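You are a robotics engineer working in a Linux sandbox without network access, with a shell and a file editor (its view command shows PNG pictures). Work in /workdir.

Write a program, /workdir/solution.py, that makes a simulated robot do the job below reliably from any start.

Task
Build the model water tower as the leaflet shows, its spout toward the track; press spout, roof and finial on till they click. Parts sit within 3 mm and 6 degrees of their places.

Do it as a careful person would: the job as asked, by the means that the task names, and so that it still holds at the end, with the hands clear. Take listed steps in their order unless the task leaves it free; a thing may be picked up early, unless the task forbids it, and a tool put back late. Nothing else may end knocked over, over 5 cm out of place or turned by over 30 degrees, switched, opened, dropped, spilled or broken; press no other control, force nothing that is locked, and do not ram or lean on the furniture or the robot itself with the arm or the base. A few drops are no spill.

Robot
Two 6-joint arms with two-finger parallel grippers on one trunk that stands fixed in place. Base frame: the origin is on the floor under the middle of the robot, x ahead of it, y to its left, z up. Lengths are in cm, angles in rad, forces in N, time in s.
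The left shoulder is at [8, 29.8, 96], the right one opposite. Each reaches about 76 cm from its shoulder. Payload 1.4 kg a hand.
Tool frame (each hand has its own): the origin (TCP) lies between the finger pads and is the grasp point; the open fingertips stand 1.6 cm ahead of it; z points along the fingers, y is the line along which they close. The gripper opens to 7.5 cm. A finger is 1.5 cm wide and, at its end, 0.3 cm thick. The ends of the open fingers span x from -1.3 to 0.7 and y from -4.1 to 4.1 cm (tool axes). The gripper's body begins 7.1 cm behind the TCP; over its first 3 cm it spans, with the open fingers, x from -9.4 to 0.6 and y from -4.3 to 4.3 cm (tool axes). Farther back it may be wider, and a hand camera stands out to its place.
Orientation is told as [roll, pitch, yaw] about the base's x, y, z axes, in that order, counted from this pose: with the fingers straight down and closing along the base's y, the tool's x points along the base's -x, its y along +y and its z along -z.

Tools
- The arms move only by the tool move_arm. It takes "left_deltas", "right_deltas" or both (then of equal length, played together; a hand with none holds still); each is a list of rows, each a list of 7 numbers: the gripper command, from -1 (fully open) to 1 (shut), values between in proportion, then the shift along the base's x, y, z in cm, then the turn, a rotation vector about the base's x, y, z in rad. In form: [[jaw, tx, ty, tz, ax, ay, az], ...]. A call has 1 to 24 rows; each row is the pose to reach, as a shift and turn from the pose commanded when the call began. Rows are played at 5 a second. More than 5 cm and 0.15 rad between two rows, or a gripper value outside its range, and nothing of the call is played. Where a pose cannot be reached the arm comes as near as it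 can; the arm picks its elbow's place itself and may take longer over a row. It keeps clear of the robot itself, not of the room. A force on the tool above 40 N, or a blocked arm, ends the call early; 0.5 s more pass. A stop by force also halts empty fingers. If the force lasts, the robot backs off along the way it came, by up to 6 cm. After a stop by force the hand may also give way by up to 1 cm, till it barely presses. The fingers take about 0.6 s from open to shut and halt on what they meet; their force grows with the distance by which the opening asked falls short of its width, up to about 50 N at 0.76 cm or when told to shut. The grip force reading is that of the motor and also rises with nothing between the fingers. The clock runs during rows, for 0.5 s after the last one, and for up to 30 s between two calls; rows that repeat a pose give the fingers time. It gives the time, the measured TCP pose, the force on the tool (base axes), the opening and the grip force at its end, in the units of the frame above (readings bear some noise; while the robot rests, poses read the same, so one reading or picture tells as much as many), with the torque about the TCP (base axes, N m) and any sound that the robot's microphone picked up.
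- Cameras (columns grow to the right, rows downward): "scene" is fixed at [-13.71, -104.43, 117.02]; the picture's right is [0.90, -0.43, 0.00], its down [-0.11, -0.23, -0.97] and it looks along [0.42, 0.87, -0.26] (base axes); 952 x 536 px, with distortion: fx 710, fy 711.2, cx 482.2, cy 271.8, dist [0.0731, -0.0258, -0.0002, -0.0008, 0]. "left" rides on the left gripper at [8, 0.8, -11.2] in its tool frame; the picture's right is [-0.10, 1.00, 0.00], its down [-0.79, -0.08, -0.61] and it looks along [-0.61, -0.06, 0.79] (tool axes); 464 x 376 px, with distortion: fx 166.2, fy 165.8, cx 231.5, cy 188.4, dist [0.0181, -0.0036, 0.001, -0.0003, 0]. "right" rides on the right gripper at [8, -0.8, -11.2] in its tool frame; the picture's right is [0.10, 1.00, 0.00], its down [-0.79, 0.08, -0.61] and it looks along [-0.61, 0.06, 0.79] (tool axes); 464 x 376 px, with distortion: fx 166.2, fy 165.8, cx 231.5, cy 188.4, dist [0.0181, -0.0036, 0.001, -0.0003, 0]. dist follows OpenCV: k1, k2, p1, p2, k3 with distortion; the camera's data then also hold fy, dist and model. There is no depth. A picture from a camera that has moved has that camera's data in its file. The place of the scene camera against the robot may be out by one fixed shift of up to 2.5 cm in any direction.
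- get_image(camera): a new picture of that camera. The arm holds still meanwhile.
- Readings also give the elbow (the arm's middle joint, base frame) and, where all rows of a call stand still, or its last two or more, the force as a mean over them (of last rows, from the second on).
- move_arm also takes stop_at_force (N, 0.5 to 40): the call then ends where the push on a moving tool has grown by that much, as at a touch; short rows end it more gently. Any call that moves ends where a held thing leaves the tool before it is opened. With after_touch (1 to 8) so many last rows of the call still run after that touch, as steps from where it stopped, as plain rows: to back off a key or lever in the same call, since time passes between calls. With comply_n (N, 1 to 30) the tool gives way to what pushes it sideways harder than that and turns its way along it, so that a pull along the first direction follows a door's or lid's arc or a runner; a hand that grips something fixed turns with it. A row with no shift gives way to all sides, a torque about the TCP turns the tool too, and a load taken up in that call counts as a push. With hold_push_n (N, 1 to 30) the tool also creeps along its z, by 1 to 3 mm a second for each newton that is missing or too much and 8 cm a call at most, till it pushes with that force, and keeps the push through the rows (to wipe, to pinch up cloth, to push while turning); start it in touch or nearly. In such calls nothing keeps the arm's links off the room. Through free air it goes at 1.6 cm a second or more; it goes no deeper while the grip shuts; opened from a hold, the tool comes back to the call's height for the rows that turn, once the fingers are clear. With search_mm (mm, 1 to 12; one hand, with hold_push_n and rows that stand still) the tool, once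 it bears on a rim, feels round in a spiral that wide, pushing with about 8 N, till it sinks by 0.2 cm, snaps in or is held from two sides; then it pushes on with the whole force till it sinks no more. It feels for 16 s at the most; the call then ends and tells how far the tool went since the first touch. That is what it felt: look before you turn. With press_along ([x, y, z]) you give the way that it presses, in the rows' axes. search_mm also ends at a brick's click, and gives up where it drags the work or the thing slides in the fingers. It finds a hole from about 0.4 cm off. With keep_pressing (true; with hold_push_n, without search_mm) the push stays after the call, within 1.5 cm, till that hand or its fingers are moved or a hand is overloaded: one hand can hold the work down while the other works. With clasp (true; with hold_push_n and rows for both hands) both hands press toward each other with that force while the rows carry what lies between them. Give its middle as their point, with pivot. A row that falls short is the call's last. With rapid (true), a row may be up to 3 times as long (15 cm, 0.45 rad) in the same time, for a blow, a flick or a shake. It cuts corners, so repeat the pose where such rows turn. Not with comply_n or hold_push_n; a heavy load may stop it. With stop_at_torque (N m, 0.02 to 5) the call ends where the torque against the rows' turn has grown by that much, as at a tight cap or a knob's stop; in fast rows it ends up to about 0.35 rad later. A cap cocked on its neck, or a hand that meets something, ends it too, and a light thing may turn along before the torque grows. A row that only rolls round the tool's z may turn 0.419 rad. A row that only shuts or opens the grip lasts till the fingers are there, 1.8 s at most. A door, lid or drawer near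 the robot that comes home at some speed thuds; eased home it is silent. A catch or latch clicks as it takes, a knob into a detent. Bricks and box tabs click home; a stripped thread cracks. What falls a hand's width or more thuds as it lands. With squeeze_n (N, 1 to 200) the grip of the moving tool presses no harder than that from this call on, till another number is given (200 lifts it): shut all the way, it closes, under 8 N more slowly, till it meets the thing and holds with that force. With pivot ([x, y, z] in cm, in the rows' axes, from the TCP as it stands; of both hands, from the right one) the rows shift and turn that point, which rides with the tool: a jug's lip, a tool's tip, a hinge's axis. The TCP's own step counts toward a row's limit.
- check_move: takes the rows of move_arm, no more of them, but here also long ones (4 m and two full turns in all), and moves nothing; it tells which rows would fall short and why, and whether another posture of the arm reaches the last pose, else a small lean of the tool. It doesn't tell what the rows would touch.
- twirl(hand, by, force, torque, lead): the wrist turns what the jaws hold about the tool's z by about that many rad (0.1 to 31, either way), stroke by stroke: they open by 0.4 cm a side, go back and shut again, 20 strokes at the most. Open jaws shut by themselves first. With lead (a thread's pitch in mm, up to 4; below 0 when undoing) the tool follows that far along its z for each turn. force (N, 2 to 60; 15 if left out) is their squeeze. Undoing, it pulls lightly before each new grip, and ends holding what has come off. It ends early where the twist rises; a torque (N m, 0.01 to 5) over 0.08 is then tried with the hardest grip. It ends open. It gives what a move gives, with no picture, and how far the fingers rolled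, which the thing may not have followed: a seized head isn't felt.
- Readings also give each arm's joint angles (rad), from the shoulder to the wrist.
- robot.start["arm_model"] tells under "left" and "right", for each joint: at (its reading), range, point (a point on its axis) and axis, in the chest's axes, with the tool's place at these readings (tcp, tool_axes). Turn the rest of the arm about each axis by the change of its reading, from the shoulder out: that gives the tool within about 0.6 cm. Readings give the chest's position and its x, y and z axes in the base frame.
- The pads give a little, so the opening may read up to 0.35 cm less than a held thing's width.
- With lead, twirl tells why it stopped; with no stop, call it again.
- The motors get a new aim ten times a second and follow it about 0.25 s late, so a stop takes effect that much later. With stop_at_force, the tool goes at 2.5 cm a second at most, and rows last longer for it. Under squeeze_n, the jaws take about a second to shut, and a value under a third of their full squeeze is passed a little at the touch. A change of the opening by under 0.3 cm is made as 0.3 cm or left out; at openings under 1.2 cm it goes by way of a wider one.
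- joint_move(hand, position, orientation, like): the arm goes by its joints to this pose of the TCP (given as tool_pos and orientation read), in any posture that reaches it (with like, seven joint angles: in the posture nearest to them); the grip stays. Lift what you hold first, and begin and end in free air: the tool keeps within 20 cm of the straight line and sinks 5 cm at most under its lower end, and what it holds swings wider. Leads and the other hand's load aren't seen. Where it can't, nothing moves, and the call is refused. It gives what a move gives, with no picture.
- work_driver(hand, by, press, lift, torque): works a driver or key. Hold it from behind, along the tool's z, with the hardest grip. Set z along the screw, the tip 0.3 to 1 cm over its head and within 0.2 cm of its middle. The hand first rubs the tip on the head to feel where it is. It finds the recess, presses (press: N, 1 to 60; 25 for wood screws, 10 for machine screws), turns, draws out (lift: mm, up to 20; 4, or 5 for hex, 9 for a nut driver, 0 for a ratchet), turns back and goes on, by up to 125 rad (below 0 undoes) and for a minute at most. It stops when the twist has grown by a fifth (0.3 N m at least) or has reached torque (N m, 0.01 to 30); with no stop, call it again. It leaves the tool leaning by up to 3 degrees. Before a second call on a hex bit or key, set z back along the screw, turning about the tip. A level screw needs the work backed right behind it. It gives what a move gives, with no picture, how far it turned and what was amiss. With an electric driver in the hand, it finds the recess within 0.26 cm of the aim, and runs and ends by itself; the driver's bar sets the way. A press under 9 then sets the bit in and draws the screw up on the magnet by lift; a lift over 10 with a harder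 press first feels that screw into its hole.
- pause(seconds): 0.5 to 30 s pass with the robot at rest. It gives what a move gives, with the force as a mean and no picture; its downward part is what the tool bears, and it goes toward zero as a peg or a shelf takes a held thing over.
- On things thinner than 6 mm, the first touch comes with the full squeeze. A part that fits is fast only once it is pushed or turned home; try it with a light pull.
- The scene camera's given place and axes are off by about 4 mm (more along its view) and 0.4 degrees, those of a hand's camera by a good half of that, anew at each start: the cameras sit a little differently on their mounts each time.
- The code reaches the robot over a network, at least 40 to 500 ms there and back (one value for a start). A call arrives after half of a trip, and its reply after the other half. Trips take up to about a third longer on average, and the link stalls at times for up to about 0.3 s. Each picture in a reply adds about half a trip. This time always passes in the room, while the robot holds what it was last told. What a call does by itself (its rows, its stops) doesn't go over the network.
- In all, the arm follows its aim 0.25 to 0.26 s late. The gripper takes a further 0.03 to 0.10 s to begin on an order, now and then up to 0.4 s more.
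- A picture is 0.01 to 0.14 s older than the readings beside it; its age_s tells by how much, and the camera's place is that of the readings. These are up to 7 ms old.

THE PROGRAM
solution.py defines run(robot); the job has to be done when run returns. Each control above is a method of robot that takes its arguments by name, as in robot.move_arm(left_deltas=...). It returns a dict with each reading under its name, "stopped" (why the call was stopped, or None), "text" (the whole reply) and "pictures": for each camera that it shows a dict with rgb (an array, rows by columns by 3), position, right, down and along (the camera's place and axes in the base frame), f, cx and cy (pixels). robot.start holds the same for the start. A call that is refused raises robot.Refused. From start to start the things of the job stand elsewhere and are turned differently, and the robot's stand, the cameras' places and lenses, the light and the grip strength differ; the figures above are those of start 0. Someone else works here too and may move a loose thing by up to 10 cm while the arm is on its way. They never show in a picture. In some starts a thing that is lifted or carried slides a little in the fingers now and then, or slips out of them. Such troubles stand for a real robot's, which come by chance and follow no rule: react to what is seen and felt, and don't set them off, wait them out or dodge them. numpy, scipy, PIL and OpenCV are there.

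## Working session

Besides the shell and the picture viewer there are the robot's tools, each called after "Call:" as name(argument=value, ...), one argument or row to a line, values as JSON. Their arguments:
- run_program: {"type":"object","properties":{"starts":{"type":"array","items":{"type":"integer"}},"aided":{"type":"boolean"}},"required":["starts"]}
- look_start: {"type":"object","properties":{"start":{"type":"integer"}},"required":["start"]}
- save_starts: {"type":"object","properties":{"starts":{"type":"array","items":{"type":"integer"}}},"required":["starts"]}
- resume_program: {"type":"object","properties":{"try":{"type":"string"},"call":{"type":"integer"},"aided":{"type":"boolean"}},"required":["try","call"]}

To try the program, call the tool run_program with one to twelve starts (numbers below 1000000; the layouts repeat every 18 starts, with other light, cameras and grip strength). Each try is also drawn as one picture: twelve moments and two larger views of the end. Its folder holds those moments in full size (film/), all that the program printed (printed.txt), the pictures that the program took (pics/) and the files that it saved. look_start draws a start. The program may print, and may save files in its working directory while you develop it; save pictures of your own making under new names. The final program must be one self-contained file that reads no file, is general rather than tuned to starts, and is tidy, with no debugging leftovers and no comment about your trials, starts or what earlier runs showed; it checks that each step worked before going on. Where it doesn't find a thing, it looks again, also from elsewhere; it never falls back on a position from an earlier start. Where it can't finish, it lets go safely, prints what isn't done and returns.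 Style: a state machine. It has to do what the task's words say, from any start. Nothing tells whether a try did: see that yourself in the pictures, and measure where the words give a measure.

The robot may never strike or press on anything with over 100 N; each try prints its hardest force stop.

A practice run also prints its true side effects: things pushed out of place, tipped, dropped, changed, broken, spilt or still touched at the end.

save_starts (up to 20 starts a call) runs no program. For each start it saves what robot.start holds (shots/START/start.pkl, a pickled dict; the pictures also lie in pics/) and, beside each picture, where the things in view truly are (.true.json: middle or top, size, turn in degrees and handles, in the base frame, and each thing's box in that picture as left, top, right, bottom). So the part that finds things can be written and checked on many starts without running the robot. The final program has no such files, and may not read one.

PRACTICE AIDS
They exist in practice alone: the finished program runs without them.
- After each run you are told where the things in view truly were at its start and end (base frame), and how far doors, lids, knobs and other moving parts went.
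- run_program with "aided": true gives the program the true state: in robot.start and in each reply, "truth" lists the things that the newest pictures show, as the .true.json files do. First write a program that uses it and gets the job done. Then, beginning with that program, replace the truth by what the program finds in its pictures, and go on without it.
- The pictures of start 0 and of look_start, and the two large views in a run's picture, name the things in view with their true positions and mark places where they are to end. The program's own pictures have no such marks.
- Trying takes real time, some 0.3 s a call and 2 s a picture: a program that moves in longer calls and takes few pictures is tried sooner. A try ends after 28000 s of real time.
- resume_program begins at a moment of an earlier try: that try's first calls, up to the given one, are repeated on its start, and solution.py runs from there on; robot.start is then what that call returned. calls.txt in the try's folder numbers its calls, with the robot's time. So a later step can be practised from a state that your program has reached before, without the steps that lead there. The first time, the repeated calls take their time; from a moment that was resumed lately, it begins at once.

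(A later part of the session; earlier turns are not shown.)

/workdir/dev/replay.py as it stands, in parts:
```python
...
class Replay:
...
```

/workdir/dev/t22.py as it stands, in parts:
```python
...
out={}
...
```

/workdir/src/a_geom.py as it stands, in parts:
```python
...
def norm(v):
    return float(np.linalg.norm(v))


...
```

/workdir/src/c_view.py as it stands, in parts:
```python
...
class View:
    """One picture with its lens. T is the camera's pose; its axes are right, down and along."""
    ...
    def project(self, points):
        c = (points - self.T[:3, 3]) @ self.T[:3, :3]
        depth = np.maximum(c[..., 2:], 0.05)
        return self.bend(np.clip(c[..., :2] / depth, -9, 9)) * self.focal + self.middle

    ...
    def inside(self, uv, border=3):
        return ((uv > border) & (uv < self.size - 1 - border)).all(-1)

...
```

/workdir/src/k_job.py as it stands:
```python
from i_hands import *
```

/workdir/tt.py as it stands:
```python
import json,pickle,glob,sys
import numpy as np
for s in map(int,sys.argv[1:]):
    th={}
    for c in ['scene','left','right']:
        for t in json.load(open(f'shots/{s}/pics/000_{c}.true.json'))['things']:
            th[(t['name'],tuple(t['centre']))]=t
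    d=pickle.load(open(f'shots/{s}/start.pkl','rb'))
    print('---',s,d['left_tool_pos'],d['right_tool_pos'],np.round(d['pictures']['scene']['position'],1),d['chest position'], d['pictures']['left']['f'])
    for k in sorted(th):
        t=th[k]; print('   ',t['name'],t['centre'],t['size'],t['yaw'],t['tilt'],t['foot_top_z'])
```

```bash
cd /workdir; cat src/g_grasp.py src/i_hands.py
```

```text
from f_move import *
from scipy import ndimage

# ----------------------------------------------------------------------------
# Which hand takes a part how, and where it must be set down on the way to change the grip
# ----------------------------------------------------------------------------
STAND_OFF = 3.5
LIFT = 2.5 * Z
HAND_CORNERS = hand_shape(3.0, True).vertices


@lru_cache(maxsize=None)
def grips_of(part):
    """All ways to hold a part: the tool's pose in the part's frame, the width there, and a cost."""
    found = []
    for point, axis, width, cost in part.pinches:
        for closing in [X] if axis is None else [axis, -axis][:1 + (len(part.twins) == 1 or point[0] != 0)]:
            for lean in np.radians(np.arange(-180, 180, 6)):
                fingers = rot(closing * lean) @ (X if closing[2] else -Z)
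                for depth, extra in ((0.6, 0.0), (1.2, 0.6), (1.45, 1.8))[:3 - part.round]:
                    T = pose(tool_axes(closing, fingers), point - depth * fingers)
                    if hand_shape(width + 0.3).distance(T, part.skin).min() > 0.04:
                        found.append((T, width, cost + extra))
    return found


class Spot:
    """A pose T at which a part is taken or left; entry is the shift by which it comes and goes.

    cost[arm, grip, twin] starts as a hopeful guess and is made exact, where needed, by verify.
    """

    def __init__(self, plan, T, entry=LIFT, toll=0.0):
        self.plan, self.T, self.entry, self.toll = plan, T, entry, toll
        self.tools = tools = T @ plan.twins[None] @ plan.grips[:, None]
        backed, raised = tools.copy(), tools.copy()
        backed[..., :3, 3] -= STAND_OFF * tools[..., :3, 2]
        raised[..., :3, 3] += entry
        lean = np.arccos(np.clip(-tools[..., 2, 2], -1, 1))
        above = lean < 1.7
        above[above] = (tools[above][:, 2, :3] @ HAND_CORNERS.T).min(-1) + tools[above][:, 2, 3] > TABLE_Z + 0.1
        self.cost = np.full((2,) + lean.shape, np.inf)
        for cost, arm in zip(self.cost, plan.arms):
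            slack = arm.slack(np.stack([tools[above], backed[above], raised[above]])).min(0)
            cost[above] = np.where(slack > 0.05, 0.6 * lean[above] ** 2 + 5 * np.maximum(0.28 - slack, 0), np.inf)
            for hold in plan.failed:
                if hold.arm is arm and norm(hold.tool[:3, 3] - T[:3, 3]) < 15:
                    cost += 4 * np.exp(-((tools - hold.tool) ** 2 * [8, 8, 8, 0.1]).sum((-1, -2)))
        self.openings = {}

    def verify(self, index):
        """Checks the hand against what stands around, and picks how far it opens there."""
        arm, room, T = self.plan.arms[index[0]], self.plan.rooms[index[0]], self.tools[index[1:]]
        width, best = self.plan.widths[index[1]], (np.inf, None)
        for margin, extra in ((0.85, 0.0), (0.5, 0.5), (0.3, 1.5)):
            opening = min(width + 2 * margin, OPEN)
            clear = room.clearance(arm.joints(T), opening)
            if clear > 0.08 and extra < best[0]:
                further = [(shifted(T, -s * STAND_OFF * T[:3, 2]), opening) for s in (0.5, 1)]
                further.append((shifted(T, self.entry), width))
                clear = min([clear] + [room.clearance(arm.joints(P, -1), w) for P, w in further])
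                if clear > 0.08:
                    best = min(best, (extra + 2.5 * max(0.7 - clear, 0), opening))
            if clear < -1 or best[0] <= extra:
                break
        self.cost[index] += best[0]
        self.openings[index] = best[1]


class Hold:
    """One hand's grip on a part at a spot. The part lies there at spot.T @ twin, the tool at that @ grip."""

    def __init__(self, spot, index):
        plan = spot.plan
        self.spot, self.arm, self.twin = spot, plan.arms[index[0]], plan.twins[index[2]]
        self.grip, self.width = plan.grips[index[1]], plan.widths[index[1]]
        self.tool, self.opening = spot.tools[index[1:]], spot.openings[index]


class Plan:
    """The search for the holds that bring a body, from where it lies or is held, to the pose seat."""

    def __init__(self, world, body, seat, entry, failed=()):
        self.world, self.body, self.arms, self.failed = world, body, world.arms, failed
        self.rooms = [Room(world, arm, [body], partner=False) for arm in world.arms]
        present = [(inv(body.T), body.holder.width, 0.0)] if body.holder else []
        self.grips, self.widths, self.costs = (np.array(column) for column in zip(*present + grips_of(body.part)))
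        self.twins = np.array(body.part.twins)
        self.source, self.target = Spot(self, body.pose), Spot(self, seat, entry)
        if body.holder:
            index = (world.arms.index(body.holder), 0, 0)
            self.source.cost[:] = np.inf
            self.source.cost[index], self.source.openings[index] = 0.0, None

    def best(self):
        """The holds (take, leave, take, leave, ...) of the best way; None if there is none."""
        holds, cost = self.route([], 1)
        if cost > 6:
            stations = self.stations()
            for legs in (2, 3, 4):
                if cost > 5 * legs - 4:
                    holds, cost = min((holds, cost), self.route(stations, legs), key=lambda way: way[1])
        self.cost = cost
        return holds

    def places(self):
        """Level places on the table or a rack with the most room around them, far apart."""
        racks = [body.centre[1] for body in self.world.bodies[1:3]]
        grid = np.mgrid[20:70:0.5, min(racks) - 14:max(racks) + 14:0.5].transpose(1, 2, 0)
        eye = np.array([45, np.mean(racks), 5000.0])
        rays = unit(np.dstack([grid, np.full(grid.shape[:2], TABLE_Z)]).reshape(-1, 3) - eye)
        depth = np.min([shape.cast(T, eye, rays)[0] for shape, T in self.world.scene([self.body])], axis=0)
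        height = np.maximum(eye[2] + rays[:, 2] * depth, TABLE_Z).reshape(grid.shape[:2])
        offsets = np.hypot(*np.mgrid[-24:25, -24:25]) / 2
        under = offsets < self.body.shape.radius + 0.6
        level = ndimage.maximum_filter(height, footprint=under) - ndimage.minimum_filter(height, footprint=under) < 0.25
        crowd = ndimage.grey_dilation(height, structure=-0.3 * offsets) - height
        cost = np.where(level & (height < TABLE_Z + 2.3), crowd + 0.06 * np.abs(grid[..., 0] - 38), np.inf)
        cost[(grid[..., 0] < 27) | (grid[..., 0] > 56) | (np.abs(grid[..., 1] - eye[1]) > np.ptp(racks) / 2 + 8)] = np.inf
        cost += 0.025 * np.abs(grid[..., 1]) + 1.0 * (height > TABLE_Z + 1.2)
        found = []
        while len(found) < 4 and cost.min() < np.inf:
            best = np.unravel_index(cost.argmin(), cost.shape)
            found.append(np.append(grid[best], height[best]))
            cost[np.linalg.norm(grid - grid[best], axis=-1) < 11] = np.inf
        return found

    def stations(self):
        part, spots = self.body.part, []
        for place in self.places():
            for rest, margin in part.rests:
                upright = abs(rest[2, 2]) > 0.99
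                toll = 3 + 0.25 / margin + (part.round and not upright) * part.shape.radius
                for yaw in np.arange(0, 2 * np.pi / (len(part.twins) if upright else 1) - 0.01, np.pi / 6):
                    spots.append(Spot(self, at(*place, yaw) @ rest, toll=toll))
        return spots

    def route(self, stations, legs):
        """The cheapest holds for so many carries, and their cost."""
        spots = [self.source] + stations + [self.target]
        best = np.array([spot.cost.min(-1).ravel() for spot in spots])
        tolls, grip_cost = np.array([spot.toll for spot in stations]), np.tile(self.costs, 2)
        regrip_cost = grip_cost.copy()
        if self.body.holder:
            regrip_cost[::len(self.grips)] = np.inf
        for _ in range(2500 if stations or legs == 1 else 0):
            held, trail = best[0] + grip_cost, []
            for _ in range(legs - 1):
                arriving = held + best[1:-1]
                leaving = (arriving.min(1) + tolls)[:, None] + best[1:-1] + regrip_cost
                held = leaving.min(0)
                trail.append((arriving.argmin(1), leaving.argmin(0)))
            node = int((held + best[-1]).argmin())
            total = held[node] + best[-1, node]
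            if total == np.inf:
                break
            steps = [(len(spots) - 1, node)]
            for came_by, came_from in trail[::-1]:
                station = came_from[node]
                steps += [(station + 1, node), (station + 1, came_by[station])]
                node = came_by[station]
            holds = []
            for i, node in [(0, node)] + steps[::-1]:
                index = divmod(int(node), len(self.grips))
                index += (int(spots[i].cost[index].argmin()),)
                if index not in spots[i].openings:
                    spots[i].verify(index)
                    best[i, node] = spots[i].cost[index[:2]].min()
                    break
                holds.append(Hold(spots[i], index))
            else:
                return holds, total
        return None, np.inf
from g_grasp import *

# ----------------------------------------------------------------------------
# The leaflet's steps
# ----------------------------------------------------------------------------


class Step:
    """One part goes onto others: its origin comes to lie at point (in their frames), turned as the footing is.

    mouth is how deep the joint is, lean the side from which the part comes, click whether it is pressed on.
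    """

    def __init__(self, part, onto, point, mouth, lean=0.0, click=False):
        self.part, self.onto, self.point, self.mouth, self.click = part, onto, np.array(point, float), mouth, click
        self.entry = lean * Y + (mouth + 1.7) * Z
        self.body = None

    def bases(self, world):
        return [body for body in world.bodies if body.part is self.onto]

    def seat(self, world):
        return pose(world.bodies[0].T[:3, :3], np.mean([apply(base.T, self.point) for base in self.bases(world)], 0))


def leaflet_steps():
    return [Step(CASING, FOOTING, (0, 0, -0.8), 0.8),
            Step(BENT, FOOTING, (0, -2.1, -0.8), 0.8, lean=-1.2),
            Step(BENT, FOOTING, (0, 2.1, -0.8), 0.8, lean=1.2),
            Step(PLATFORM, BENT, (0, 0, 6.93), 0.62),
            Step(SPOUT, PLATFORM, (0, -3.9, 0.78), 0.87, click=True),
            Step(TANK, PLATFORM, (0, 0, 0.78), 0.72, lean=0.6),
            Step(ROOF, TANK, (0, 0, 4.26), 0.7, click=True),
            Step(FINIAL, ROOF, (0, 0, 3.04), 0.46, click=True),
            Step(LADDER, FOOTING, (0, 3.7, -0.8), 0.8, lean=2.0)]


# ----------------------------------------------------------------------------
# Taking a part, setting it down, and fitting it
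# ----------------------------------------------------------------------------
def backed(T, distance):
    return shifted(T, -distance * T[:3, 2])


class Hands(Mover):
    def settle(self, arm, command, lead_in=()):
        """Comes down to the command from a little above and from one side,
        which takes up the joints' play always the same way."""
        above = shifted(command, 0.25 * Z)
        aside = arm.kin.forward(arm.kin.inverse(above) + [0.007, 0, 0, 0, 0, 0])
        start = lead_in[-1] if lead_in else arm.sent
        rows = list(lead_in) + eased(lambda s: between(start, aside, s), 0.8)
        self.send(arm, rows + [aside, above, shifted(command, 0.1 * Z), command, command])

    def watch(self, arm, bodies, point):
        """Brings the other arm's camera to where it sees the bodies near point from another side."""
        other = self.other(arm)
        T = self.viewpoint(other, bodies, point, [point - arm.camera[:3, 3]])
        if T is not None:
            self.travel(other, T, OPEN)

    def look_both(self, arm, bodies):
        """Pictures by both hands; tells for each body whether either showed it."""
        fits = [self.look(viewer, bodies) for viewer in (self.other(arm), arm)]
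        return {body: any(found[body].good for found in fits) for body in bodies}

    def take(self, body, hold):
        arm = hold.arm

        def grasp():
            return body.pose @ hold.twin @ hold.grip

        self.travel(arm, backed(grasp(), STAND_OFF), hold.opening)
        if not self.look(arm, [body])[body].good:
            raise Trouble("the %s is not where it was" % body.name)
        self.straight(arm, backed(grasp(), 1.5))
        self.look(arm, [body])
        for _ in range(3):
            start, goal = arm.sent, nudged(arm.sent, gap(arm.tool, grasp()))
            self.send(arm, eased(lambda s: between(start, goal, s), 0.6) + [goal])
            self.look(arm, [body])
            print("  grasp error", gap(arm.tool, grasp()))  #DBG
            if norm(gap(arm.tool, grasp())[:3]) < 0.12:
                break
        held = inv(arm.tool) @ body.pose
        closing = (hold.twin @ hold.grip)[:3, 1]
        centred = pose(turn_onto(held[:3, :3] @ closing, Y)) @ held
        centred[1, 3] -= apply(centred @ hold.twin, hold.grip[:3, 3])[1]
        self.set_jaws(arm, 0, squeeze_n=15)
        print("  shut", arm.width, hold.width, arm.force)  #DBG
        self.set_jaws(arm, 0, squeeze_n=200)
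        print("  shut", arm.width, hold.width, arm.force)  #DBG
        self.put(body, centred, spread([0.12, 0.05, 0.12], [0.02, 0.04, 0.02]), arm)
        start = arm.sent
        self.send(arm, eased(lambda s: shifted(start, s * hold.spot.entry), 0.5))
        self.look(arm, [body])

    def release(self, body, opening):
        arm = body.holder
        self.let_go(body)
        self.set_jaws(arm, opening)
        self.loosen(body, spread(0.08, 0.03))
        start = arm.sent
        self.send(arm, eased(lambda s: backed(start, s * STAND_OFF), 0.7))

    def set_down(self, body, hold):
        arm = hold.arm

        def tool(height):
            return shifted(hold.spot.T, height * Z) @ hold.twin @ inv(body.T)

        self.travel(arm, tool(2.5))
        self.look(arm, [body])
        self.straight(arm, tool(0.6))
        self.look(arm, [body])
        self.settle(arm, nudged(arm.sent, gap(arm.tool, tool(0.25))))
        for _ in range(8):
            self.send(arm, [shifted(arm.sent, -0.12 * Z)] * 2)
            print("  lowering", gap(arm.sent, arm.read)[:3], arm.force, gap(tool(0), arm.tool))  #DBG
            if arm.read[2, 3] - arm.sent[2, 3] > 0.13:
                break
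        self.release(body, hold.opening)
        self.look(arm, [body])

    def fit(self, body, hold, step):
        arm, bases, footing = hold.arm, step.bases(self), self.bodies[0]

        def tool(shift):
            return shifted(step.seat(self), shift) @ hold.twin @ inv(body.T)

        def height():
            return body.pose[2, 3] - step.seat(self)[2, 3]

        self.travel(arm, tool(hold.spot.entry))
        self.watch(arm, bases + [body], step.seat(self)[:3, 3] + step.mouth * Z)
        self.look_both(arm, bases + [body])
        self.straight(arm, tool((step.mouth + 0.9) * Z))
        self.look_both(arm, bases + [body])
        self.settle(arm, nudged(arm.sent, gap(arm.tool, tool((step.mouth + 0.45) * Z))))
        self.look_both(arm, bases + [body])
        hover, gain, lead_in = arm.sent, 1.0, []
        lack = gap(arm.tool, tool((step.mouth + 0.25) * Z))
        for attempt in range(20):
            hover = nudged(hover, gain * lack)
            self.settle(arm, hover, lead_in)
            self.look_both(arm, bases + [body])
            lack, gain, lead_in = gap(arm.tool, tool((step.mouth + 0.25) * Z)), 0.6, []
            miss = norm((body.pose - step.seat(self))[:2, 3])
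            print("  hover", attempt, gap(np.eye(4), inv(step.seat(self)) @ body.pose @ inv(hold.twin)))  #DBG
            if miss > 0.09:
                continue
            free, level = height() - step.mouth, arm.read[2, 3]
            for over in (0.15, 0.4, 0.7):
                command = shifted(hover, -(free + over) * Z)
                self.send(arm, [between(arm.sent, command, 0.5), command])
                sunk = level - free - arm.read[2, 3]
                print("     over", over, "sunk %.2f" % sunk, arm.force)  #DBG
                if sunk > 0.3:
                    break
            self.loosen(body, spread(0.02, 0.006))
            self.loosen(footing, SLID / 100)
            if sunk > 0.3:
                break
            lead_in = [shifted(arm.sent, 0.7 * Z)]
        else:
            raise Trouble("the %s does not go in" % body.name)
        for over in (0.3, 0.55, 0.8, 1.05, 1.3)[:5 if step.click else 1]:
            command = shifted(hover, -(free + step.mouth + over) * Z)
            reply = self.send(arm, [between(arm.sent, command, 0.5), command])
            print("     home", over, "sunk %.2f" % (level - free - arm.read[2, 3]), arm.force)  #DBG
            if "click" in reply["text"]:
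                break
        self.loosen(body, spread(0.03, 0.01))
        self.look_both(arm, bases + [body])
        print("  pressed", gap(np.eye(4), inv(step.seat(self)) @ body.pose @ inv(hold.twin)))  #DBG
        self.send(arm, [shifted(arm.sent, (arm.read[2, 3] - arm.sent[2, 3]) * Z)] * 2)
        self.release(body, hold.opening)
        self.look_both(arm, bases + [body])
        print("  released", gap(np.eye(4), inv(step.seat(self)) @ body.pose @ inv(hold.twin)))  #DBG
        body.base, step.body = bases[0], body
```

```bash
cd /workdir; cat dev/harness.py dev/steps.py dev/replay.py dev/mock.py dev/t19.py dev/ov.py; cat solution.py
```

```text
"""dev harness: logging, overlays, checkpoints"""
import sys,pickle,os,time,glob; sys.path.insert(0,'/workdir/src')
from k_job import *
import e_world
np.set_printoptions(precision=3,suppress=True,linewidth=200)
class Rec:
    def __init__(s,r,n=0): s._r=r; s.start=r.start; s.n=n
    def __getstate__(s): return dict(n=s.n)
    def __getattr__(s,name):
        if name.startswith('_'): raise AttributeError(name)
        f=getattr(s._r,name)
        def g(**kw):
            r=f(**kw); s.n+=1; s.last=r
            t=r.get('text','')
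            for line in t.split('\n'):
                if any(w in line.lower() for w in ('sound','click','thud','heard')) or (r.get('stopped') and ':' not in line[:25]): print('   #%d TEXT'%s.n,line)
            return r
        return g
SHOTS=[]
_look=World.look
def overlay(view,fits,bodies,px=330):
    pts=np.vstack([apply(b.pose,b.shape.vertices) for b in bodies[-1:]]); uv=view.project(pts)
    m=(uv.max(0)+uv.min(0))/2; h=int(min(150,(uv.max(0)-uv.min(0)).max()*.6+14)); sc=px/(2*h)
    M=np.array([[-sc,0,px/2+sc*m[0]],[0,-sc,px/2+sc*m[1]]])
    im=cv2.warpAffine(view.rgb.astype(np.uint8),M,(px,px),flags=cv2.INTER_CUBIC); raw=im.copy()
    for b,f in fits.items():
        if not hasattr(f,'edges'): continue
        for uv,t in zip(view.project(apply(f.T,f.edges.local))@M[:,:2].T+M[:,2],f.trust): cv2.circle(im,tuple(int(v) for v in np.rint(uv*16)),14,(0,255,0) if t>0.5 else (255,255,0) if t>.2 else (255,0,255),-1,cv2.LINE_AA,4)
    return im,raw
def look(self,arm,focus=()):
    keep=[]; ph=arm.photograph
    arm.photograph=lambda: keep.append(ph()) or keep[-1]
    fits=_look(self,arm,focus); del arm.photograph
    n=arm.robot.n; v=keep[0]; v.T=arm.camera
    print('   #%d look %s'%(n,arm.name[0]),' '.join('%s[%s m%.2f n%.0f s%.0f]'%(b.name,'ok' if f.good else 'BAD',f.match,f.count,getattr(f,'surprise',0)) for b,f in fits.items()))
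    if fits:
        im,raw=overlay(v,fits,list(fits)); cv2.putText(im,'%d%s'%(n,arm.name[0]),(4,18),0,0.6,(255,255,0),2)
        os.makedirs('o',exist_ok=True); cv2.imwrite('o/%04d.jpg'%n,np.hstack([im,raw])[...,::-1],[1,92])
    with open('views.pkl','ab') as f: pickle.dump(dict(n=n,hand=arm.name,rgb=v.rgb.astype(np.uint8),lens=(v.focal,v.middle,v.dist),T=v.T,tools=[(a.tool,a.width) for a in self.arms],q=arm.q,poses=[b.pose for b in self.bodies],held=[b.holder and b.holder.name for b in self.bodies],focus=[self.bodies.index(b) for b in focus]),f)
    return fits
World.look=look
import d_parts
PARTS={p.name:p for p in vars(d_parts).values() if isinstance(p,Part)}
class Pk(pickle.Pickler):
    def persistent_id(s,o):
        if isinstance(o,Part): return ('p',o.name)
        if isinstance(o,Shape):
            for p in PARTS.values():
                if p.shape is o: return ('s',p.name)
class Up(pickle.Unpickler):
    def persistent_load(s,i): return PARTS[i[1]] if i[0]=='p' else PARTS[i[1]].shape
def checkpoint(obj,rec,tag=''):
    with open('ck%04d.pkl'%rec.n,'wb') as f: Pk(f).dump(obj)
    print('== checkpoint',rec.n,tag)
def restore(path,robot):
    w=Up(open(path,'rb')).load(); world=w if isinstance(w,World) else w[0]
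    rec=world.arms[0].robot; rec._r=robot; rec.start=robot.start
    return w
def show(w,arm,body,tag=''):
    """hold the part's underside to the other camera"""
    other=w.other(arm); rng=np.random.default_rng(0); best=None
    w.park(other)
    for _ in range(4000):
        down=unit(np.array([0.3,-arm.side,0])+rng.normal(size=3)*.4)
        P=pose(rot(down*rng.uniform(0,7))@turn_onto(-Z,down),np.array([40,0,92])+rng.normal(size=3)*[3,5,2]); T=P@inv(body.T)
        q=arm.joints(T,.1)
        if q is None or Room(w,arm).clearance(q,arm.width,w.load_of(arm))<2.5: continue
        room=Room(w,other,partner=False).add_arm(arm,q,arm.width); room.things.append((body.shape,P)); found=[]
        for _ in range(300):
            ray=unit(-down+rng.normal(size=3)*.3); V=pose(rot(ray*rng.uniform(0,7))@turn_onto(unit([0,-.3,1]),ray),P[:3,3]-ray*14.5)@inv(other.mount)
            qq=other.joints(V,.06)
            if qq is not None and room.clearance(qq,OPEN)>1.0 and all(angle(ray,r)>.35 for r,_ in found): found.append((ray,V))
            if len(found)==3: break
        if len(found)==3: break
    w.travel(arm,T); ims=[]
    for ray,V in found:
        w.travel(other,V,OPEN); v=other.photograph(); m=v.project(body.pose[:3,3]); h=max(25,body.shape.radius*13); sc=200/h
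        ims.append(cv2.warpAffine(v.rgb.astype(np.uint8),np.array([[-sc,0,200+sc*m[0]],[0,-sc,200+sc*m[1]]]),(400,400),flags=cv2.INTER_CUBIC))
        w.look(other,[body])
    cv2.imwrite('under_%s%s.png'%(body.name[:5],tag),np.hstack(ims)[...,::-1]); w.park(other)
_play=Arm.play
def play(self,poses,**o):
    r=_play(self,poses,**o)
    with open('moves.pkl','ab') as f: pickle.dump(dict(n=self.robot.n,hand=self.name,sent=poses[-1],read=self.read,qs=self.kin.inverse(poses[-1]),q=self.q,force=self.force,torque=np.array(r[self.name+'_wrist_torque']),o=o,stopped=r['stopped']),f)
    return r
Arm.play=play
from harness import *
import traceback
def do_steps(w,steps,rec,upto=99,shows=()):
    for i,st in enumerate(steps[:upto]):
        if st.body: continue
        print('=====',i,st.part.name,'at call',rec.n)
        b=next(b for b in w.bodies if b.part is st.part and b.base is None); failed=[]
        for _ in range(8):
            S=st.seat(w); p=Plan(w,b,S,S[:3,:3]@st.entry,failed); h=p.best()
            print('plan',None if h is None else [(x.arm.name,np.round(x.tool[:3,3],1),np.round(x.tool[:3,2],2),x.opening) for x in h],p.cost)
            if h is None: return
            if not b.holder:
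                w.take(b,h[0]); checkpoint((w,steps),rec,'held')
                if st.part in shows: show(w,b.holder,b); checkpoint((w,steps),rec,'shown')
            elif len(h)==2:
                w.fit(b,h[1],st); checkpoint((w,steps),rec,'fitted'); break
            else:
                w.set_down(b,h[1]); checkpoint((w,steps),rec,'set down')
"""replays the recorded surveys"""
import sys,pickle,glob,time; sys.path.insert(0,'/workdir/dev')
from mock import *
from k_job import *
class Replay:
    def __init__(s,n):
        d=pickle.load(open(glob.glob('/workdir/runs/01[78]_start%d/survey.pkl'%n)[0],'rb')); s.start=d['start']; s.shots=d['shots']
        th={}
        for t in s.start['truth']+sum((x['truth'] for x in s.shots),[]): th[(t['name'],tuple(np.round(np.array(t['centre'])/3)))]=t
        s.things=list(th.values())
    def get_image(s,camera): return dict(pictures={camera:s.picture})
    def go(s,w,i):
        x=s.shots[i]; s.picture=x['picture']
        for a,(T,q,width) in zip(w.arms,x['reads']): a.q=q; a.reads(T); a.sent=T
        a=w.arms[x['hand']=='right']; w.moved(a); return a
    def begin(s,w):
        for a in w.arms: s.picture=s.start['pictures'][a.name]; yield a
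"""kinematic stand-in for planning tests"""
import sys,pickle,json,time; sys.path.insert(0,'/workdir/src')
from g_grasp import *
np.set_printoptions(precision=2,suppress=True,linewidth=200)
TRUE={'water tower footing':'footing','trestle parts rack':'trestle rack','tank parts rack':'tank rack','frost casing':'frost casing','trestle bent':'bent','tank platform':'platform','water tank':'tank','tank roof':'roof','roof finial':'finial','water spout':'spout','tower ladder':'ladder','water tower leaflet':'leaflet'}
class Mock:
    def __init__(s,n): s.start=pickle.load(open(f'/workdir/shots/{n}/start.pkl','rb'))
def truths(n):
    th={}
    for c in ['scene','left','right']:
        for t in json.load(open(f'/workdir/shots/{n}/pics/000_{c}.true.json'))['things']: th[(t['name'],tuple(t['centre']))]=t
    return list(th.values())
def fill(w,things,rng):
    for t in things:
        b=next(b for b in w.bodies if b.name==TRUE[t['name']] and b.T is None)
        R=rot(Z*np.radians(t['yaw']))
        if t['tilt']>45:
            if b.part is SPOUT: R=rot(Z*rng.uniform(0,7))@rot(Y*np.pi/2*rng.choice([-1,1]))
            else: R=rot(Z*rng.uniform(0,7))@rot(X*np.pi/2)
        c=np.array(t['centre'])
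        if b.part is LEAFLET: c=c+R@[0,-1,0]
        if 0<t['tilt']<45:
            best=None
            for a in np.arange(0,6.28,.3):
                T=pose(rot(np.radians(t['tilt'])*np.array([np.cos(a),np.sin(a),0]))@R); T[:3,3]=c-T[:3,:3]@b.shape.centre
                rack=[x for x in things if x['name']=='tank parts rack'][0]; TR=at(*rack['centre'][:2],72,np.radians(rack['yaw']))
                p=apply(T,b.part.skin); d=np.minimum(TANK_RACK.shape.distance(TR,p),p[:,2]-72).min()
                if best is None or d>best[0]: best=(d,T)
            R=best[1][:3,:3]
        w.put(b,pose(R,c-R@b.shape.centre),spread(.1,.01))
    if w.bodies[3].T is None:
        f=w.bodies[0].centre; w.put(w.bodies[3],at(max(f[0]+12,62),f[1],72,-np.pi/2),spread(.1,.01))
    w.wall=w.bodies[2].T[1,3]+31
def why(room,q,width,load=None):
    arm=room.arm; joints,axes,T=arm.chain(q); links=link_spheres(joints,axes,T,arm.kin.wrist_in_tool)
    hand=apply(T,HAND_POINTS+np.outer(HAND_SIDES*width/2,Y)); pts=np.vstack([hand,links[3:]]); rad=np.r_[HAND_RADII,LINK_RADII[3:]]
    r=[('table',(pts[:,2]-rad).min()-72),('wall',room.wall-(pts[:,1]+rad).max()),('self',(cdist(hand[::3],links[:10])-LINK_RADII[:10]).min()+1)]
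    for i,(s,P) in enumerate(room.things):
        d=s.distance(P,pts)-rad; r.append(('%d%s@%s'%(i,np.round(s.high-s.low,1),np.round(apply(inv(T),pts[d.argmin()]),1)),d.min()))
    return [(n,round(float(d),2)) for n,d in sorted(r,key=lambda x:x[1])[:2]]
from mock import *
from k_job import *
if len(sys.argv)<2:
  for p in (CASING,BENT,PLATFORM,SPOUT,TANK,ROOF,FINIAL,LADDER):
    print(p.name,len(grips_of(p)),[(T[2,:3].round(2).tolist(),round(np.degrees(m))) for T,m in p.rests])
for n in map(int,sys.argv[1:]):
    w=Hands(Mock(n)); fill(w,truths(n),np.random.default_rng(n)); out=[]
    for st in leaflet_steps():
        b=next(b for b in w.bodies if b.part is st.part and b.base is None); t=time.process_time()
        S=st.seat(w)
        if b.T is not None:
            p=Plan(w,b,S,S[:3,:3]@st.entry); h=p.best()
            out.append('%s:%s %.1f %.0fs'%(b.name[-6:],'NONE' if h is None else ''.join(x.arm.name[0] for x in h[::2]),p.cost,time.process_time()-t))
        w.put(b,S,spread(.1,.01)); b.base=w.bodies[0]
    print(n,' | '.join(out),flush=True)
import sys,glob,cv2,numpy as np
d=sorted(glob.glob('/workdir/runs/%03d_*'%int(sys.argv[1])))[0]; a,b=int(sys.argv[2]),int(sys.argv[3]); raw=len(sys.argv)>4
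ims=[cv2.imread(f) for f in sorted(glob.glob(d+'/o/*.jpg')) if a<=int(f[-8:-4])<=b]
if not raw: ims=[i[:,:i.shape[1]//2] for i in ims]
c=3 if raw else 6
while len(ims)%c: ims.append(ims[0]*0)
cv2.imwrite('/workdir/m.png',np.vstack([np.hstack(ims[i:i+c]) for i in range(0,len(ims),c)]))
import sys; sys.path.insert(0,'/workdir/dev')
from harness import *
def run(robot):
    rec=Rec(robot); w=Hands(rec); L,R=w.arms; shots=[]
    for a,ys in ((L,(32,10)),(R,(-30,-8))):
        for y,far in ((ys[0],0),(ys[0],1),(ys[1],1),(ys[1],0)):
            x=(35,47)[far]; az=0.6*math.atan2(y-29.8*a.side,x-8)
            w.travel(a,pose(rot(Z*az)@rot(-Y*0.35*far)@HAND_DOWN,[x,y,90]))
            r=rec.get_image(camera=a.name); p=dict(r['pictures'][a.name]); p['rgb']=np.array(p['rgb'])
            shots.append(dict(hand=a.name,picture=p,reads=[(b.read,b.q,b.width) for b in w.arms],truth=r.get('truth')))
        if a is L: w.park(L)
    pickle.dump(dict(start=robot.start,shots=shots),open('survey.pkl','wb'))
```

```bash
cd /workdir; cat > dev/sv.py <<'E'
from replay import *
r=Replay(int(sys.argv[1])); ims=[np.array(x['picture']['rgb'],np.uint8)[...,:3] for x in r.shots]
ims=[np.array(r.start['pictures'][k]['rgb'],np.uint8)[...,:3] for k in ('left','right')]+ims
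ims=[i[::-1,::-1] for i in ims]
while len(ims)%4: ims.append(ims[0]*0)
cv2.imwrite('/workdir/m.png',np.vstack([np.hstack(ims[i:i+4]) for i in range(0,len(ims),4)])[...,::-1])
for t in r.things: print(t['name'],t['centre'],t['yaw'],t['tilt'])
E
cd dev; python sv.py 5
```

```text
water tower footing [53.0, 10.0, 73.0] -173.0 0
frost casing [56.2, -20.8, 73.0] 100.0 90
trestle bent [35.7, -13.8, 76.6] -89.0 0
trestle bent [45.7, -13.7, 76.6] -89.0 0
tank platform [32.4, 37.6, 74.4] 132.0 0
water tank [48.6, 37.2, 75.1] 179.0 0
tower ladder [45.9, -23.7, 79.2] -89.0 0
water spout [34.5, 28.5, 73.2] -61.0 90
tank roof [31.1, 20.4, 74.2] 10.0 13
roof finial [38.1, 20.4, 72.6] -73.0 90
tank parts rack [39.9, 30.9, 72.8] -89.0 0
trestle parts rack [40.8, -18.3, 72.8] -89.0 0
water tower leaflet [75.8, 2.2, 85.3] -96.0 0
```

View /workdir/m.png

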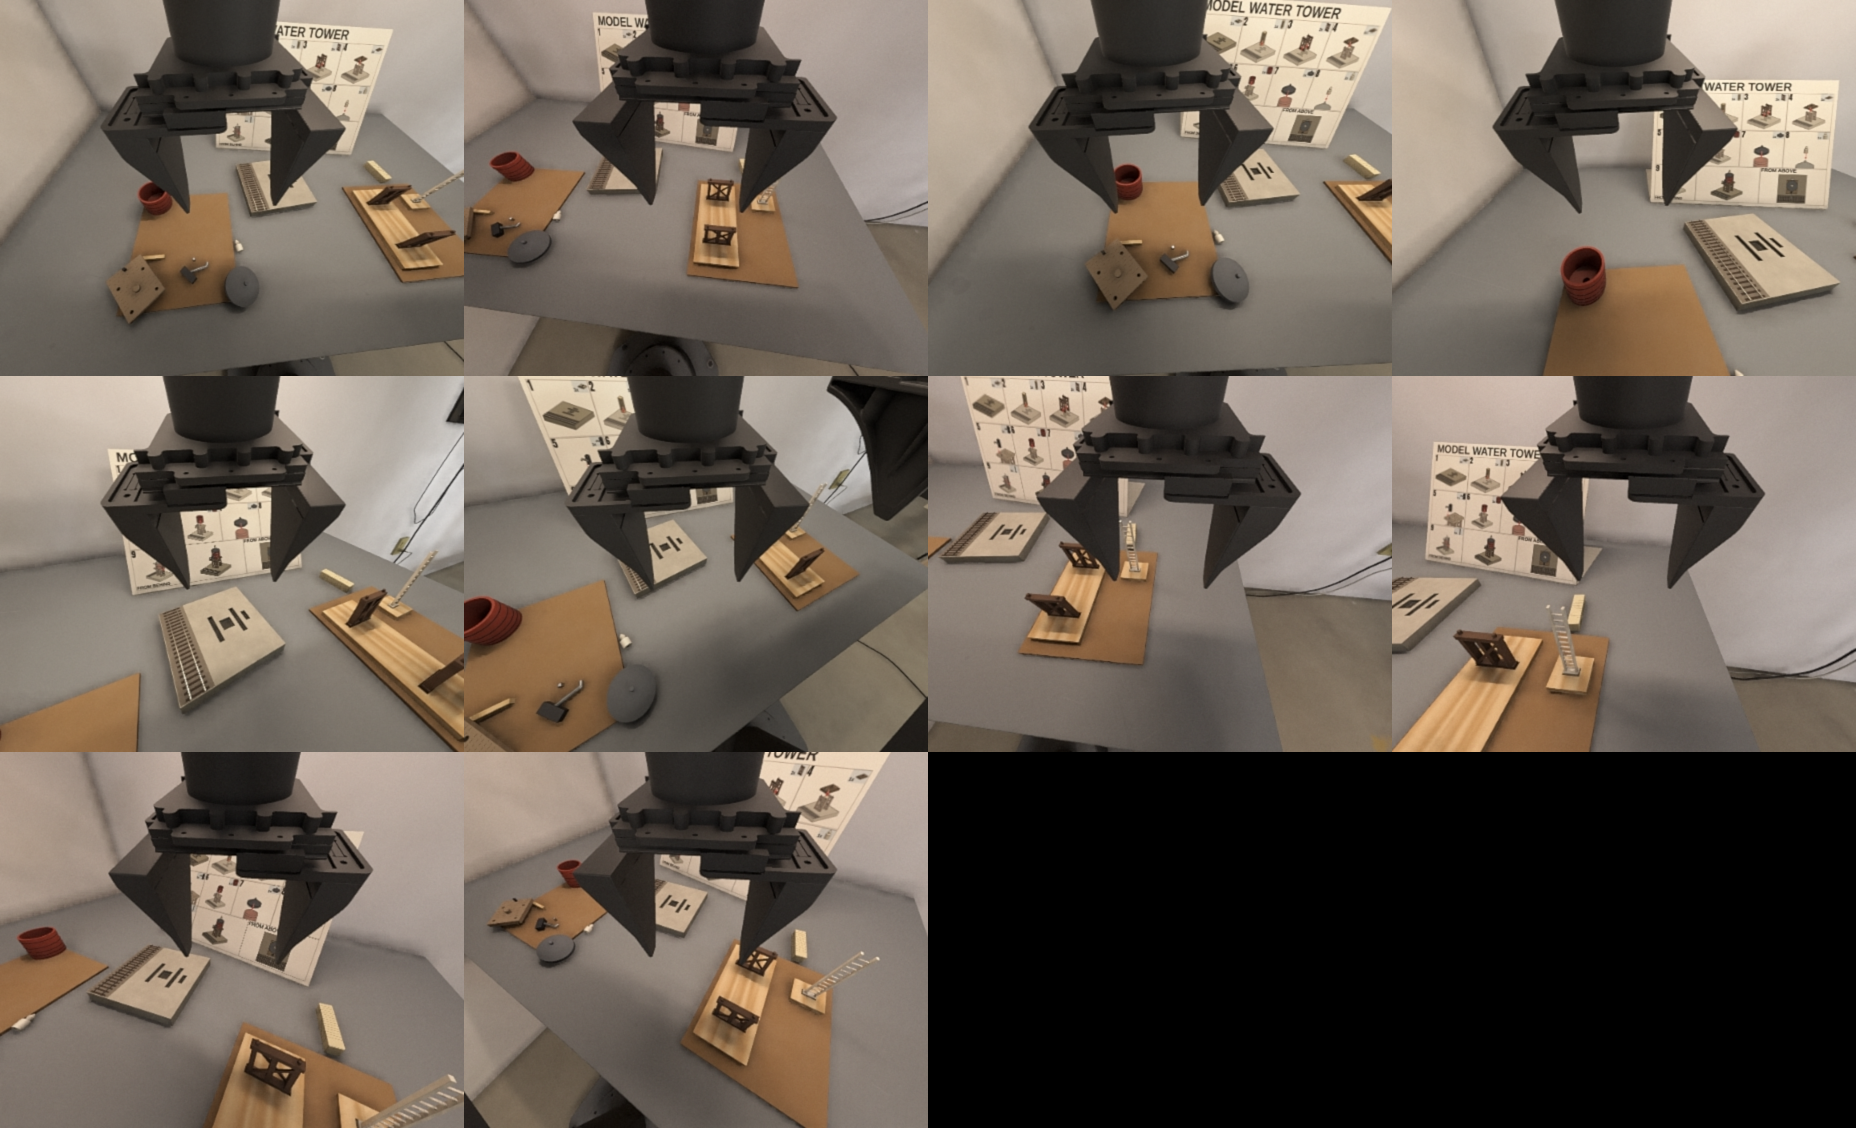

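```bash
cd /workdir/dev; cat t22.py | head -30; cat > crops.py <<'E'
from replay import *
name=sys.argv[1]; h=int(sys.argv[2]); ims=[]
for n in range(18):
    r=Replay(n); t=[t for t in r.things if name in t['name'] and ('finial' in name or 'finial' not in t['name'])][0]; c=np.array(t['centre']); out=[]
    for x in r.shots:
        v=View(x['picture']); uv=v.project(c)
        if v.inside(uv,25) and (uv[1]<165): out.append((norm(c-v.T[:3,3]),uv,v))
    out.sort(key=lambda o:o[0])
    for d,uv,v in (out+out+out)[:2]:
        sc=150/h/2; im=cv2.warpAffine(v.rgb.astype(np.uint8),np.array([[-sc,0,75+sc*uv[0]],[0,-sc,75+sc*uv[1]]]),(150,150),flags=cv2.INTER_CUBIC)
        cv2.putText(im,'%d d%.0f t%d'%(n,d,t['tilt']),(2,12),0,.4,(255,255,0),1); ims.append(im)
while len(ims)%12: ims.append(ims[0]*0)
cv2.imwrite('/workdir/m_%s.png'%name.split()[-1],np.vstack([np.hstack(ims[i:i+12]) for i in range(0,len(ims),12)])[...,::-1])
E
export OMP_NUM_THREADS=1; python crops.py roof 45; python crops.py spout 35; python crops.py finial 30; cd ..; python -c "
import cv2,numpy as np
cv2.imwrite('m.png',np.vstack([cv2.imread('m_%s.png'%k) for k in ('roof','spout','finial')]))"
```

```text
# reference poses and colour statistics from truth
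from replay import *
out={}
for n in map(int,sys.argv[2:]):
    r=Replay(n); w=Hands(r); fill(w,r.things,np.random.default_rng(0)); truth={b:next((t for t in r.things if TRUE[t['name']]==b.name and norm(np.array(t['centre'])-b.centre)<2),None) for b in w.known()}
    for a in r.begin(w): w.measure_fingers(a.photograph())
    for b in w.known():
        if truth[b] and 0<truth[b]['tilt']<45: w.loosen(b,spread(.05,.1))
    S=[]
    for i in range(8):
        a=r.go(w,i); ok=[b for b in w.known() if truth[b] and truth[b]['tilt']<45 and b.part is not LEAFLET]
        fits=w.look(a,ok); v=a.photograph(); uv=np.mgrid[2:464:3,2:376:3].reshape(2,-1).T.astype(float); eye=v.T[:3,3]
        cs=[]
        for d in ((0,0),(1.5,0),(-1.5,0),(0,1.5),(0,-1.5)):
            rays=v.rays(uv+d); cs.append(cast_scene([(b.shape,b.pose) for b in ok],eye,rays)[1])
        col=cs[0]; keep=np.all([(c==col).all(1) for c in cs],0); rays=v.rays(uv)
        for s,T,g in w.hands(a): keep&=np.isinf(s.cast(T,eye,rays,.8)[0])
        g=v.on_level(uv,72); tab=(col==TABLE_GREY).all(1); area=(g[:,0]>24)&(g[:,0]<58)&(g[:,1]>w.bodies[1].T[1,3]-14)&(g[:,1]<w.bodies[2].T[1,3]+18)
        keep&=~tab|area; rgb=lookup(v.smooth,uv); white=np.median(rgb[keep&tab],0)
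        col,rgb=col[keep],rgb[keep]
        for b in w.known():
            if truth[b] and truth[b]['tilt']>45 and b.part is not SPOUT:
                p=v.project(b.centre+np.random.default_rng(0).normal(size=(10,3))*.15); ry=v.rays(p)
                if v.inside(p).all() and all(np.isinf(s.cast(T,eye,ry,.8)[0]).all() for s,T,g in w.hands(a)): col=np.vstack([col,np.tile(b.shape.colours[0],(10,1))]); rgb=np.vstack([rgb,lookup(v.smooth,p)])
        S.append((col,rgb,white))
        print(n,i,white,' '.join('%s %.2f'%(b.name[-6:],f.match) for b,f in fits.items() if f.count>8))
    out[n]=S
pickle.dump(out,open(sys.argv[1],'wb'))
```

View /workdir/m.png

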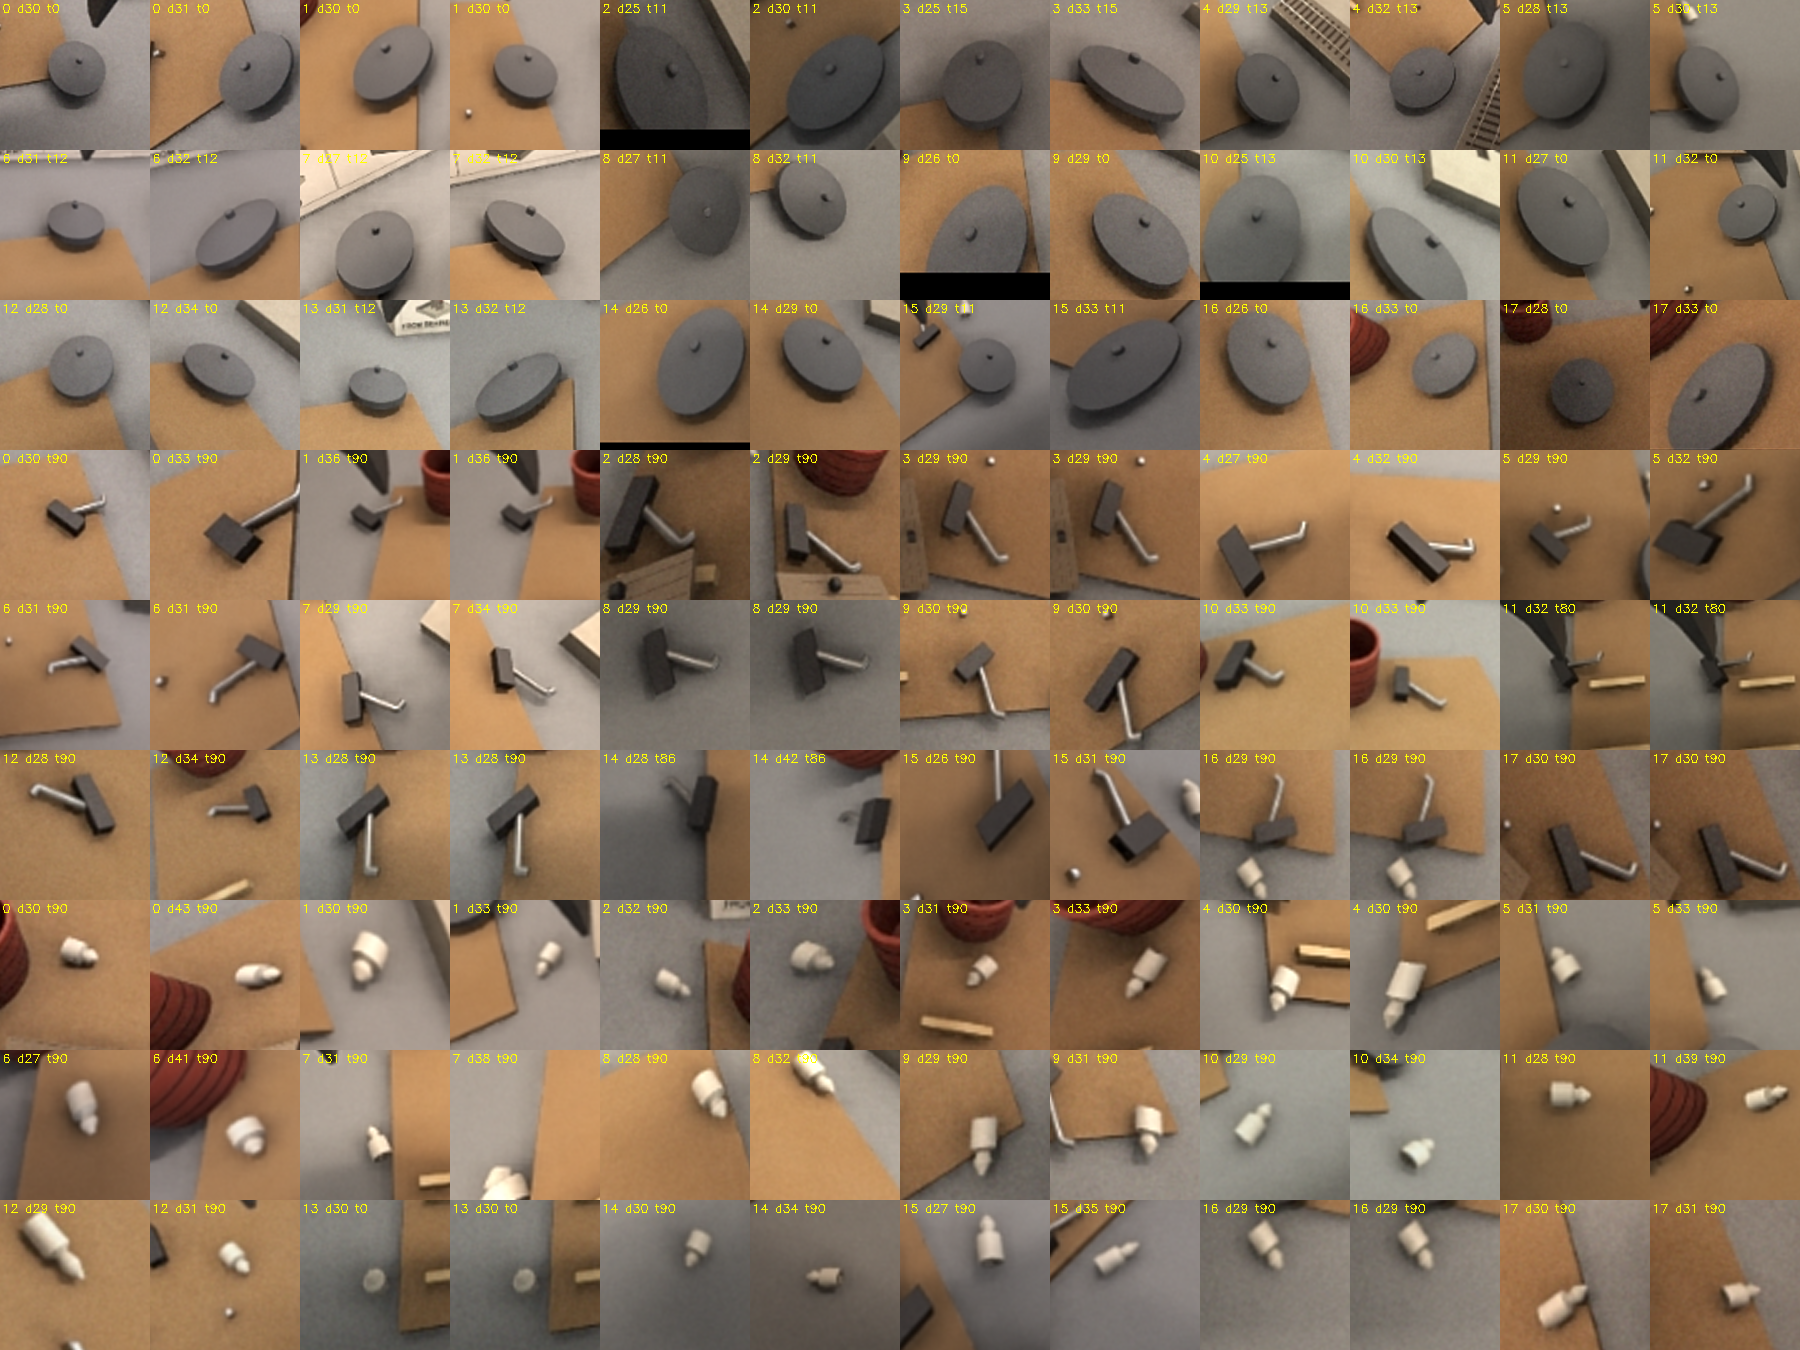

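```bash
cd /workdir; export OMP_NUM_THREADS=1; ls runs/012_start4/o | head -30 | tr '\n' ' '; python dev/ov.py 12 15 50 raw; cd dev; python crops.py casing 40; cd ..; python -c "
import cv2,numpy as np
a=cv2.imread('m.png'); b=cv2.imread('m_casing.png'); a=cv2.resize(a,(1800,int(a.shape[0]*1800/a.shape[1])))
cv2.imwrite('m.png',np.vstack([a[:900],b]))"; python tt.py 0 1 2 3 4 5 6 7 8 9 10 11 12 13 14 15 16 17 | grep -i "rack" | awk '{print}' | head -40
```

```text
0004.jpg 0006.jpg 0008.jpg 0010.jpg 0012.jpg 0014.jpg 0017.jpg 0019.jpg 0021.jpg 0025.jpg 0031.jpg 0032.jpg 0034.jpg 0035.jpg 0037.jpg 0038.jpg 0040.jpg 0041.jpg 0045.jpg 0046.jpg 0050.jpg 0051.jpg 0054.jpg 0056.jpg 0058.jpg 0062.jpg 0067.jpg 0068.jpg 0070.jpg 0071.jpg     tank parts rack [47.5, 36.6, 72.8] [19.0, 22.0, 1.6] -84.0 0 [72.0, 73.6]
    trestle parts rack [47.5, -13.0, 72.8] [19.0, 22.0, 1.6] -90.0 0 [72.0, 73.6]
    tank parts rack [52.5, 31.0, 72.8] [19.0, 22.0, 1.6] -90.0 0 [72.0, 73.6]
    trestle parts rack [47.2, -18.3, 72.8] [19.0, 22.0, 1.6] -88.0 0 [72.0, 73.6]
    tank parts rack [45.5, 15.0, 72.8] [19.0, 22.0, 1.6] -106.0 0 [72.0, 73.6]
    trestle parts rack [42.5, -33.0, 72.8] [19.0, 22.0, 1.6] -90.0 0 [72.0, 73.6]
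    tank parts rack [36.4, 23.4, 72.8] [19.0, 22.0, 1.6] -102.0 0 [72.0, 73.6]
    trestle parts rack [36.2, -27.8, 72.8] [19.0, 22.0, 1.6] -89.0 0 [72.0, 73.6]
    tank parts rack [41.2, 13.8, 72.8] [19.0, 22.0, 1.6] -98.0 0 [72.0, 73.6]
    trestle parts rack [37.6, -33.1, 72.8] [19.0, 22.0, 1.6] -88.0 0 [72.0, 73.6]
    tank parts rack [39.9, 30.9, 72.8] [19.0, 22.0, 1.6] -89.0 0 [72.0, 73.6]
    trestle parts rack [40.8, -18.3, 72.8] [19.0, 22.0, 1.6] -89.0 0 [72.0, 73.6]
    tank parts rack [42.5, 31.0, 72.8] [19.0, 22.0, 1.6] -90.0 0 [72.0, 73.6]
    trestle parts rack [48.4, -17.9, 72.8] [19.0, 22.0, 1.6] -92.0 0 [72.0, 73.6]
    tank parts rack [37.5, 26.0, 72.8] [19.0, 22.0, 1.6] -90.0 0 [72.0, 73.6]
    trestle parts rack [38.7, -22.9, 72.8] [19.0, 22.0, 1.6] -86.0 0 [72.0, 73.6]
    tank parts rack [41.0, 25.4, 72.8] [19.0, 22.0, 1.6] -88.0 0 [72.0, 73.6]
    trestle parts rack [37.5, -23.0, 72.8] [19.0, 22.0, 1.6] -90.0 0 [72.0, 73.6]
    tank parts rack [42.5, 26.0, 72.8] [19.0, 22.0, 1.6] -90.0 0 [72.0, 73.6]
    trestle parts rack [42.5, -23.0, 72.8] [19.0, 22.0, 1.6] -90.0 0 [72.0, 73.6]
    tank parts rack [48.7, 26.3, 72.8] [19.0, 22.0, 1.6] -88.0 0 [72.0, 73.6]
    trestle parts rack [45.6, -22.8, 72.8] [19.0, 22.0, 1.6] -91.0 0 [72.0, 73.6]
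    tank parts rack [42.5, 30.1, 72.8] [19.0, 22.0, 1.6] -85.0 0 [72.0, 73.6]
    trestle parts rack [42.5, -18.0, 72.8] [19.0, 22.0, 1.6] -90.0 0 [72.0, 73.6]
    tank parts rack [42.5, 21.0, 72.8] [19.0, 22.0, 1.6] -90.0 0 [72.0, 73.6]
    trestle parts rack [41.4, -27.7, 72.8] [19.0, 22.0, 1.6] -93.0 0 [72.0, 73.6]
    tank parts rack [42.8, 30.4, 72.8] [19.0, 22.0, 1.6] -85.0 0 [72.0, 73.6]
    trestle parts rack [42.5, -18.0, 72.8] [19.0, 22.0, 1.6] -90.0 0 [72.0, 73.6]
    tank parts rack [42.5, 26.0, 72.8] [19.0, 22.0, 1.6] -90.0 0 [72.0, 73.6]
    trestle parts rack [40.9, -22.6, 72.8] [19.0, 22.0, 1.6] -91.0 0 [72.0, 73.6]
    tank parts rack [45.4, 22.7, 72.8] [19.0, 22.0, 1.6] -81.0 0 [72.0, 73.6]
    trestle parts rack [47.5, -28.0, 72.8] [19.0, 22.0, 1.6] -90.0 0 [72.0, 73.6]
    tank parts rack [41.2, 31.8, 72.8] [19.0, 22.0, 1.6] -101.0 0 [72.0, 73.6]
    trestle parts rack [38.4, -17.8, 72.8] [19.0, 22.0, 1.6] -88.0 0 [72.0, 73.6]
    tank parts rack [32.9, 30.5, 72.8] [19.0, 22.0, 1.6] -84.0 0 [72.0, 73.6]
    trestle parts rack [32.7, -18.4, 72.8] [19.0, 22.0, 1.6] -90.0 0 [72.0, 73.6]
```

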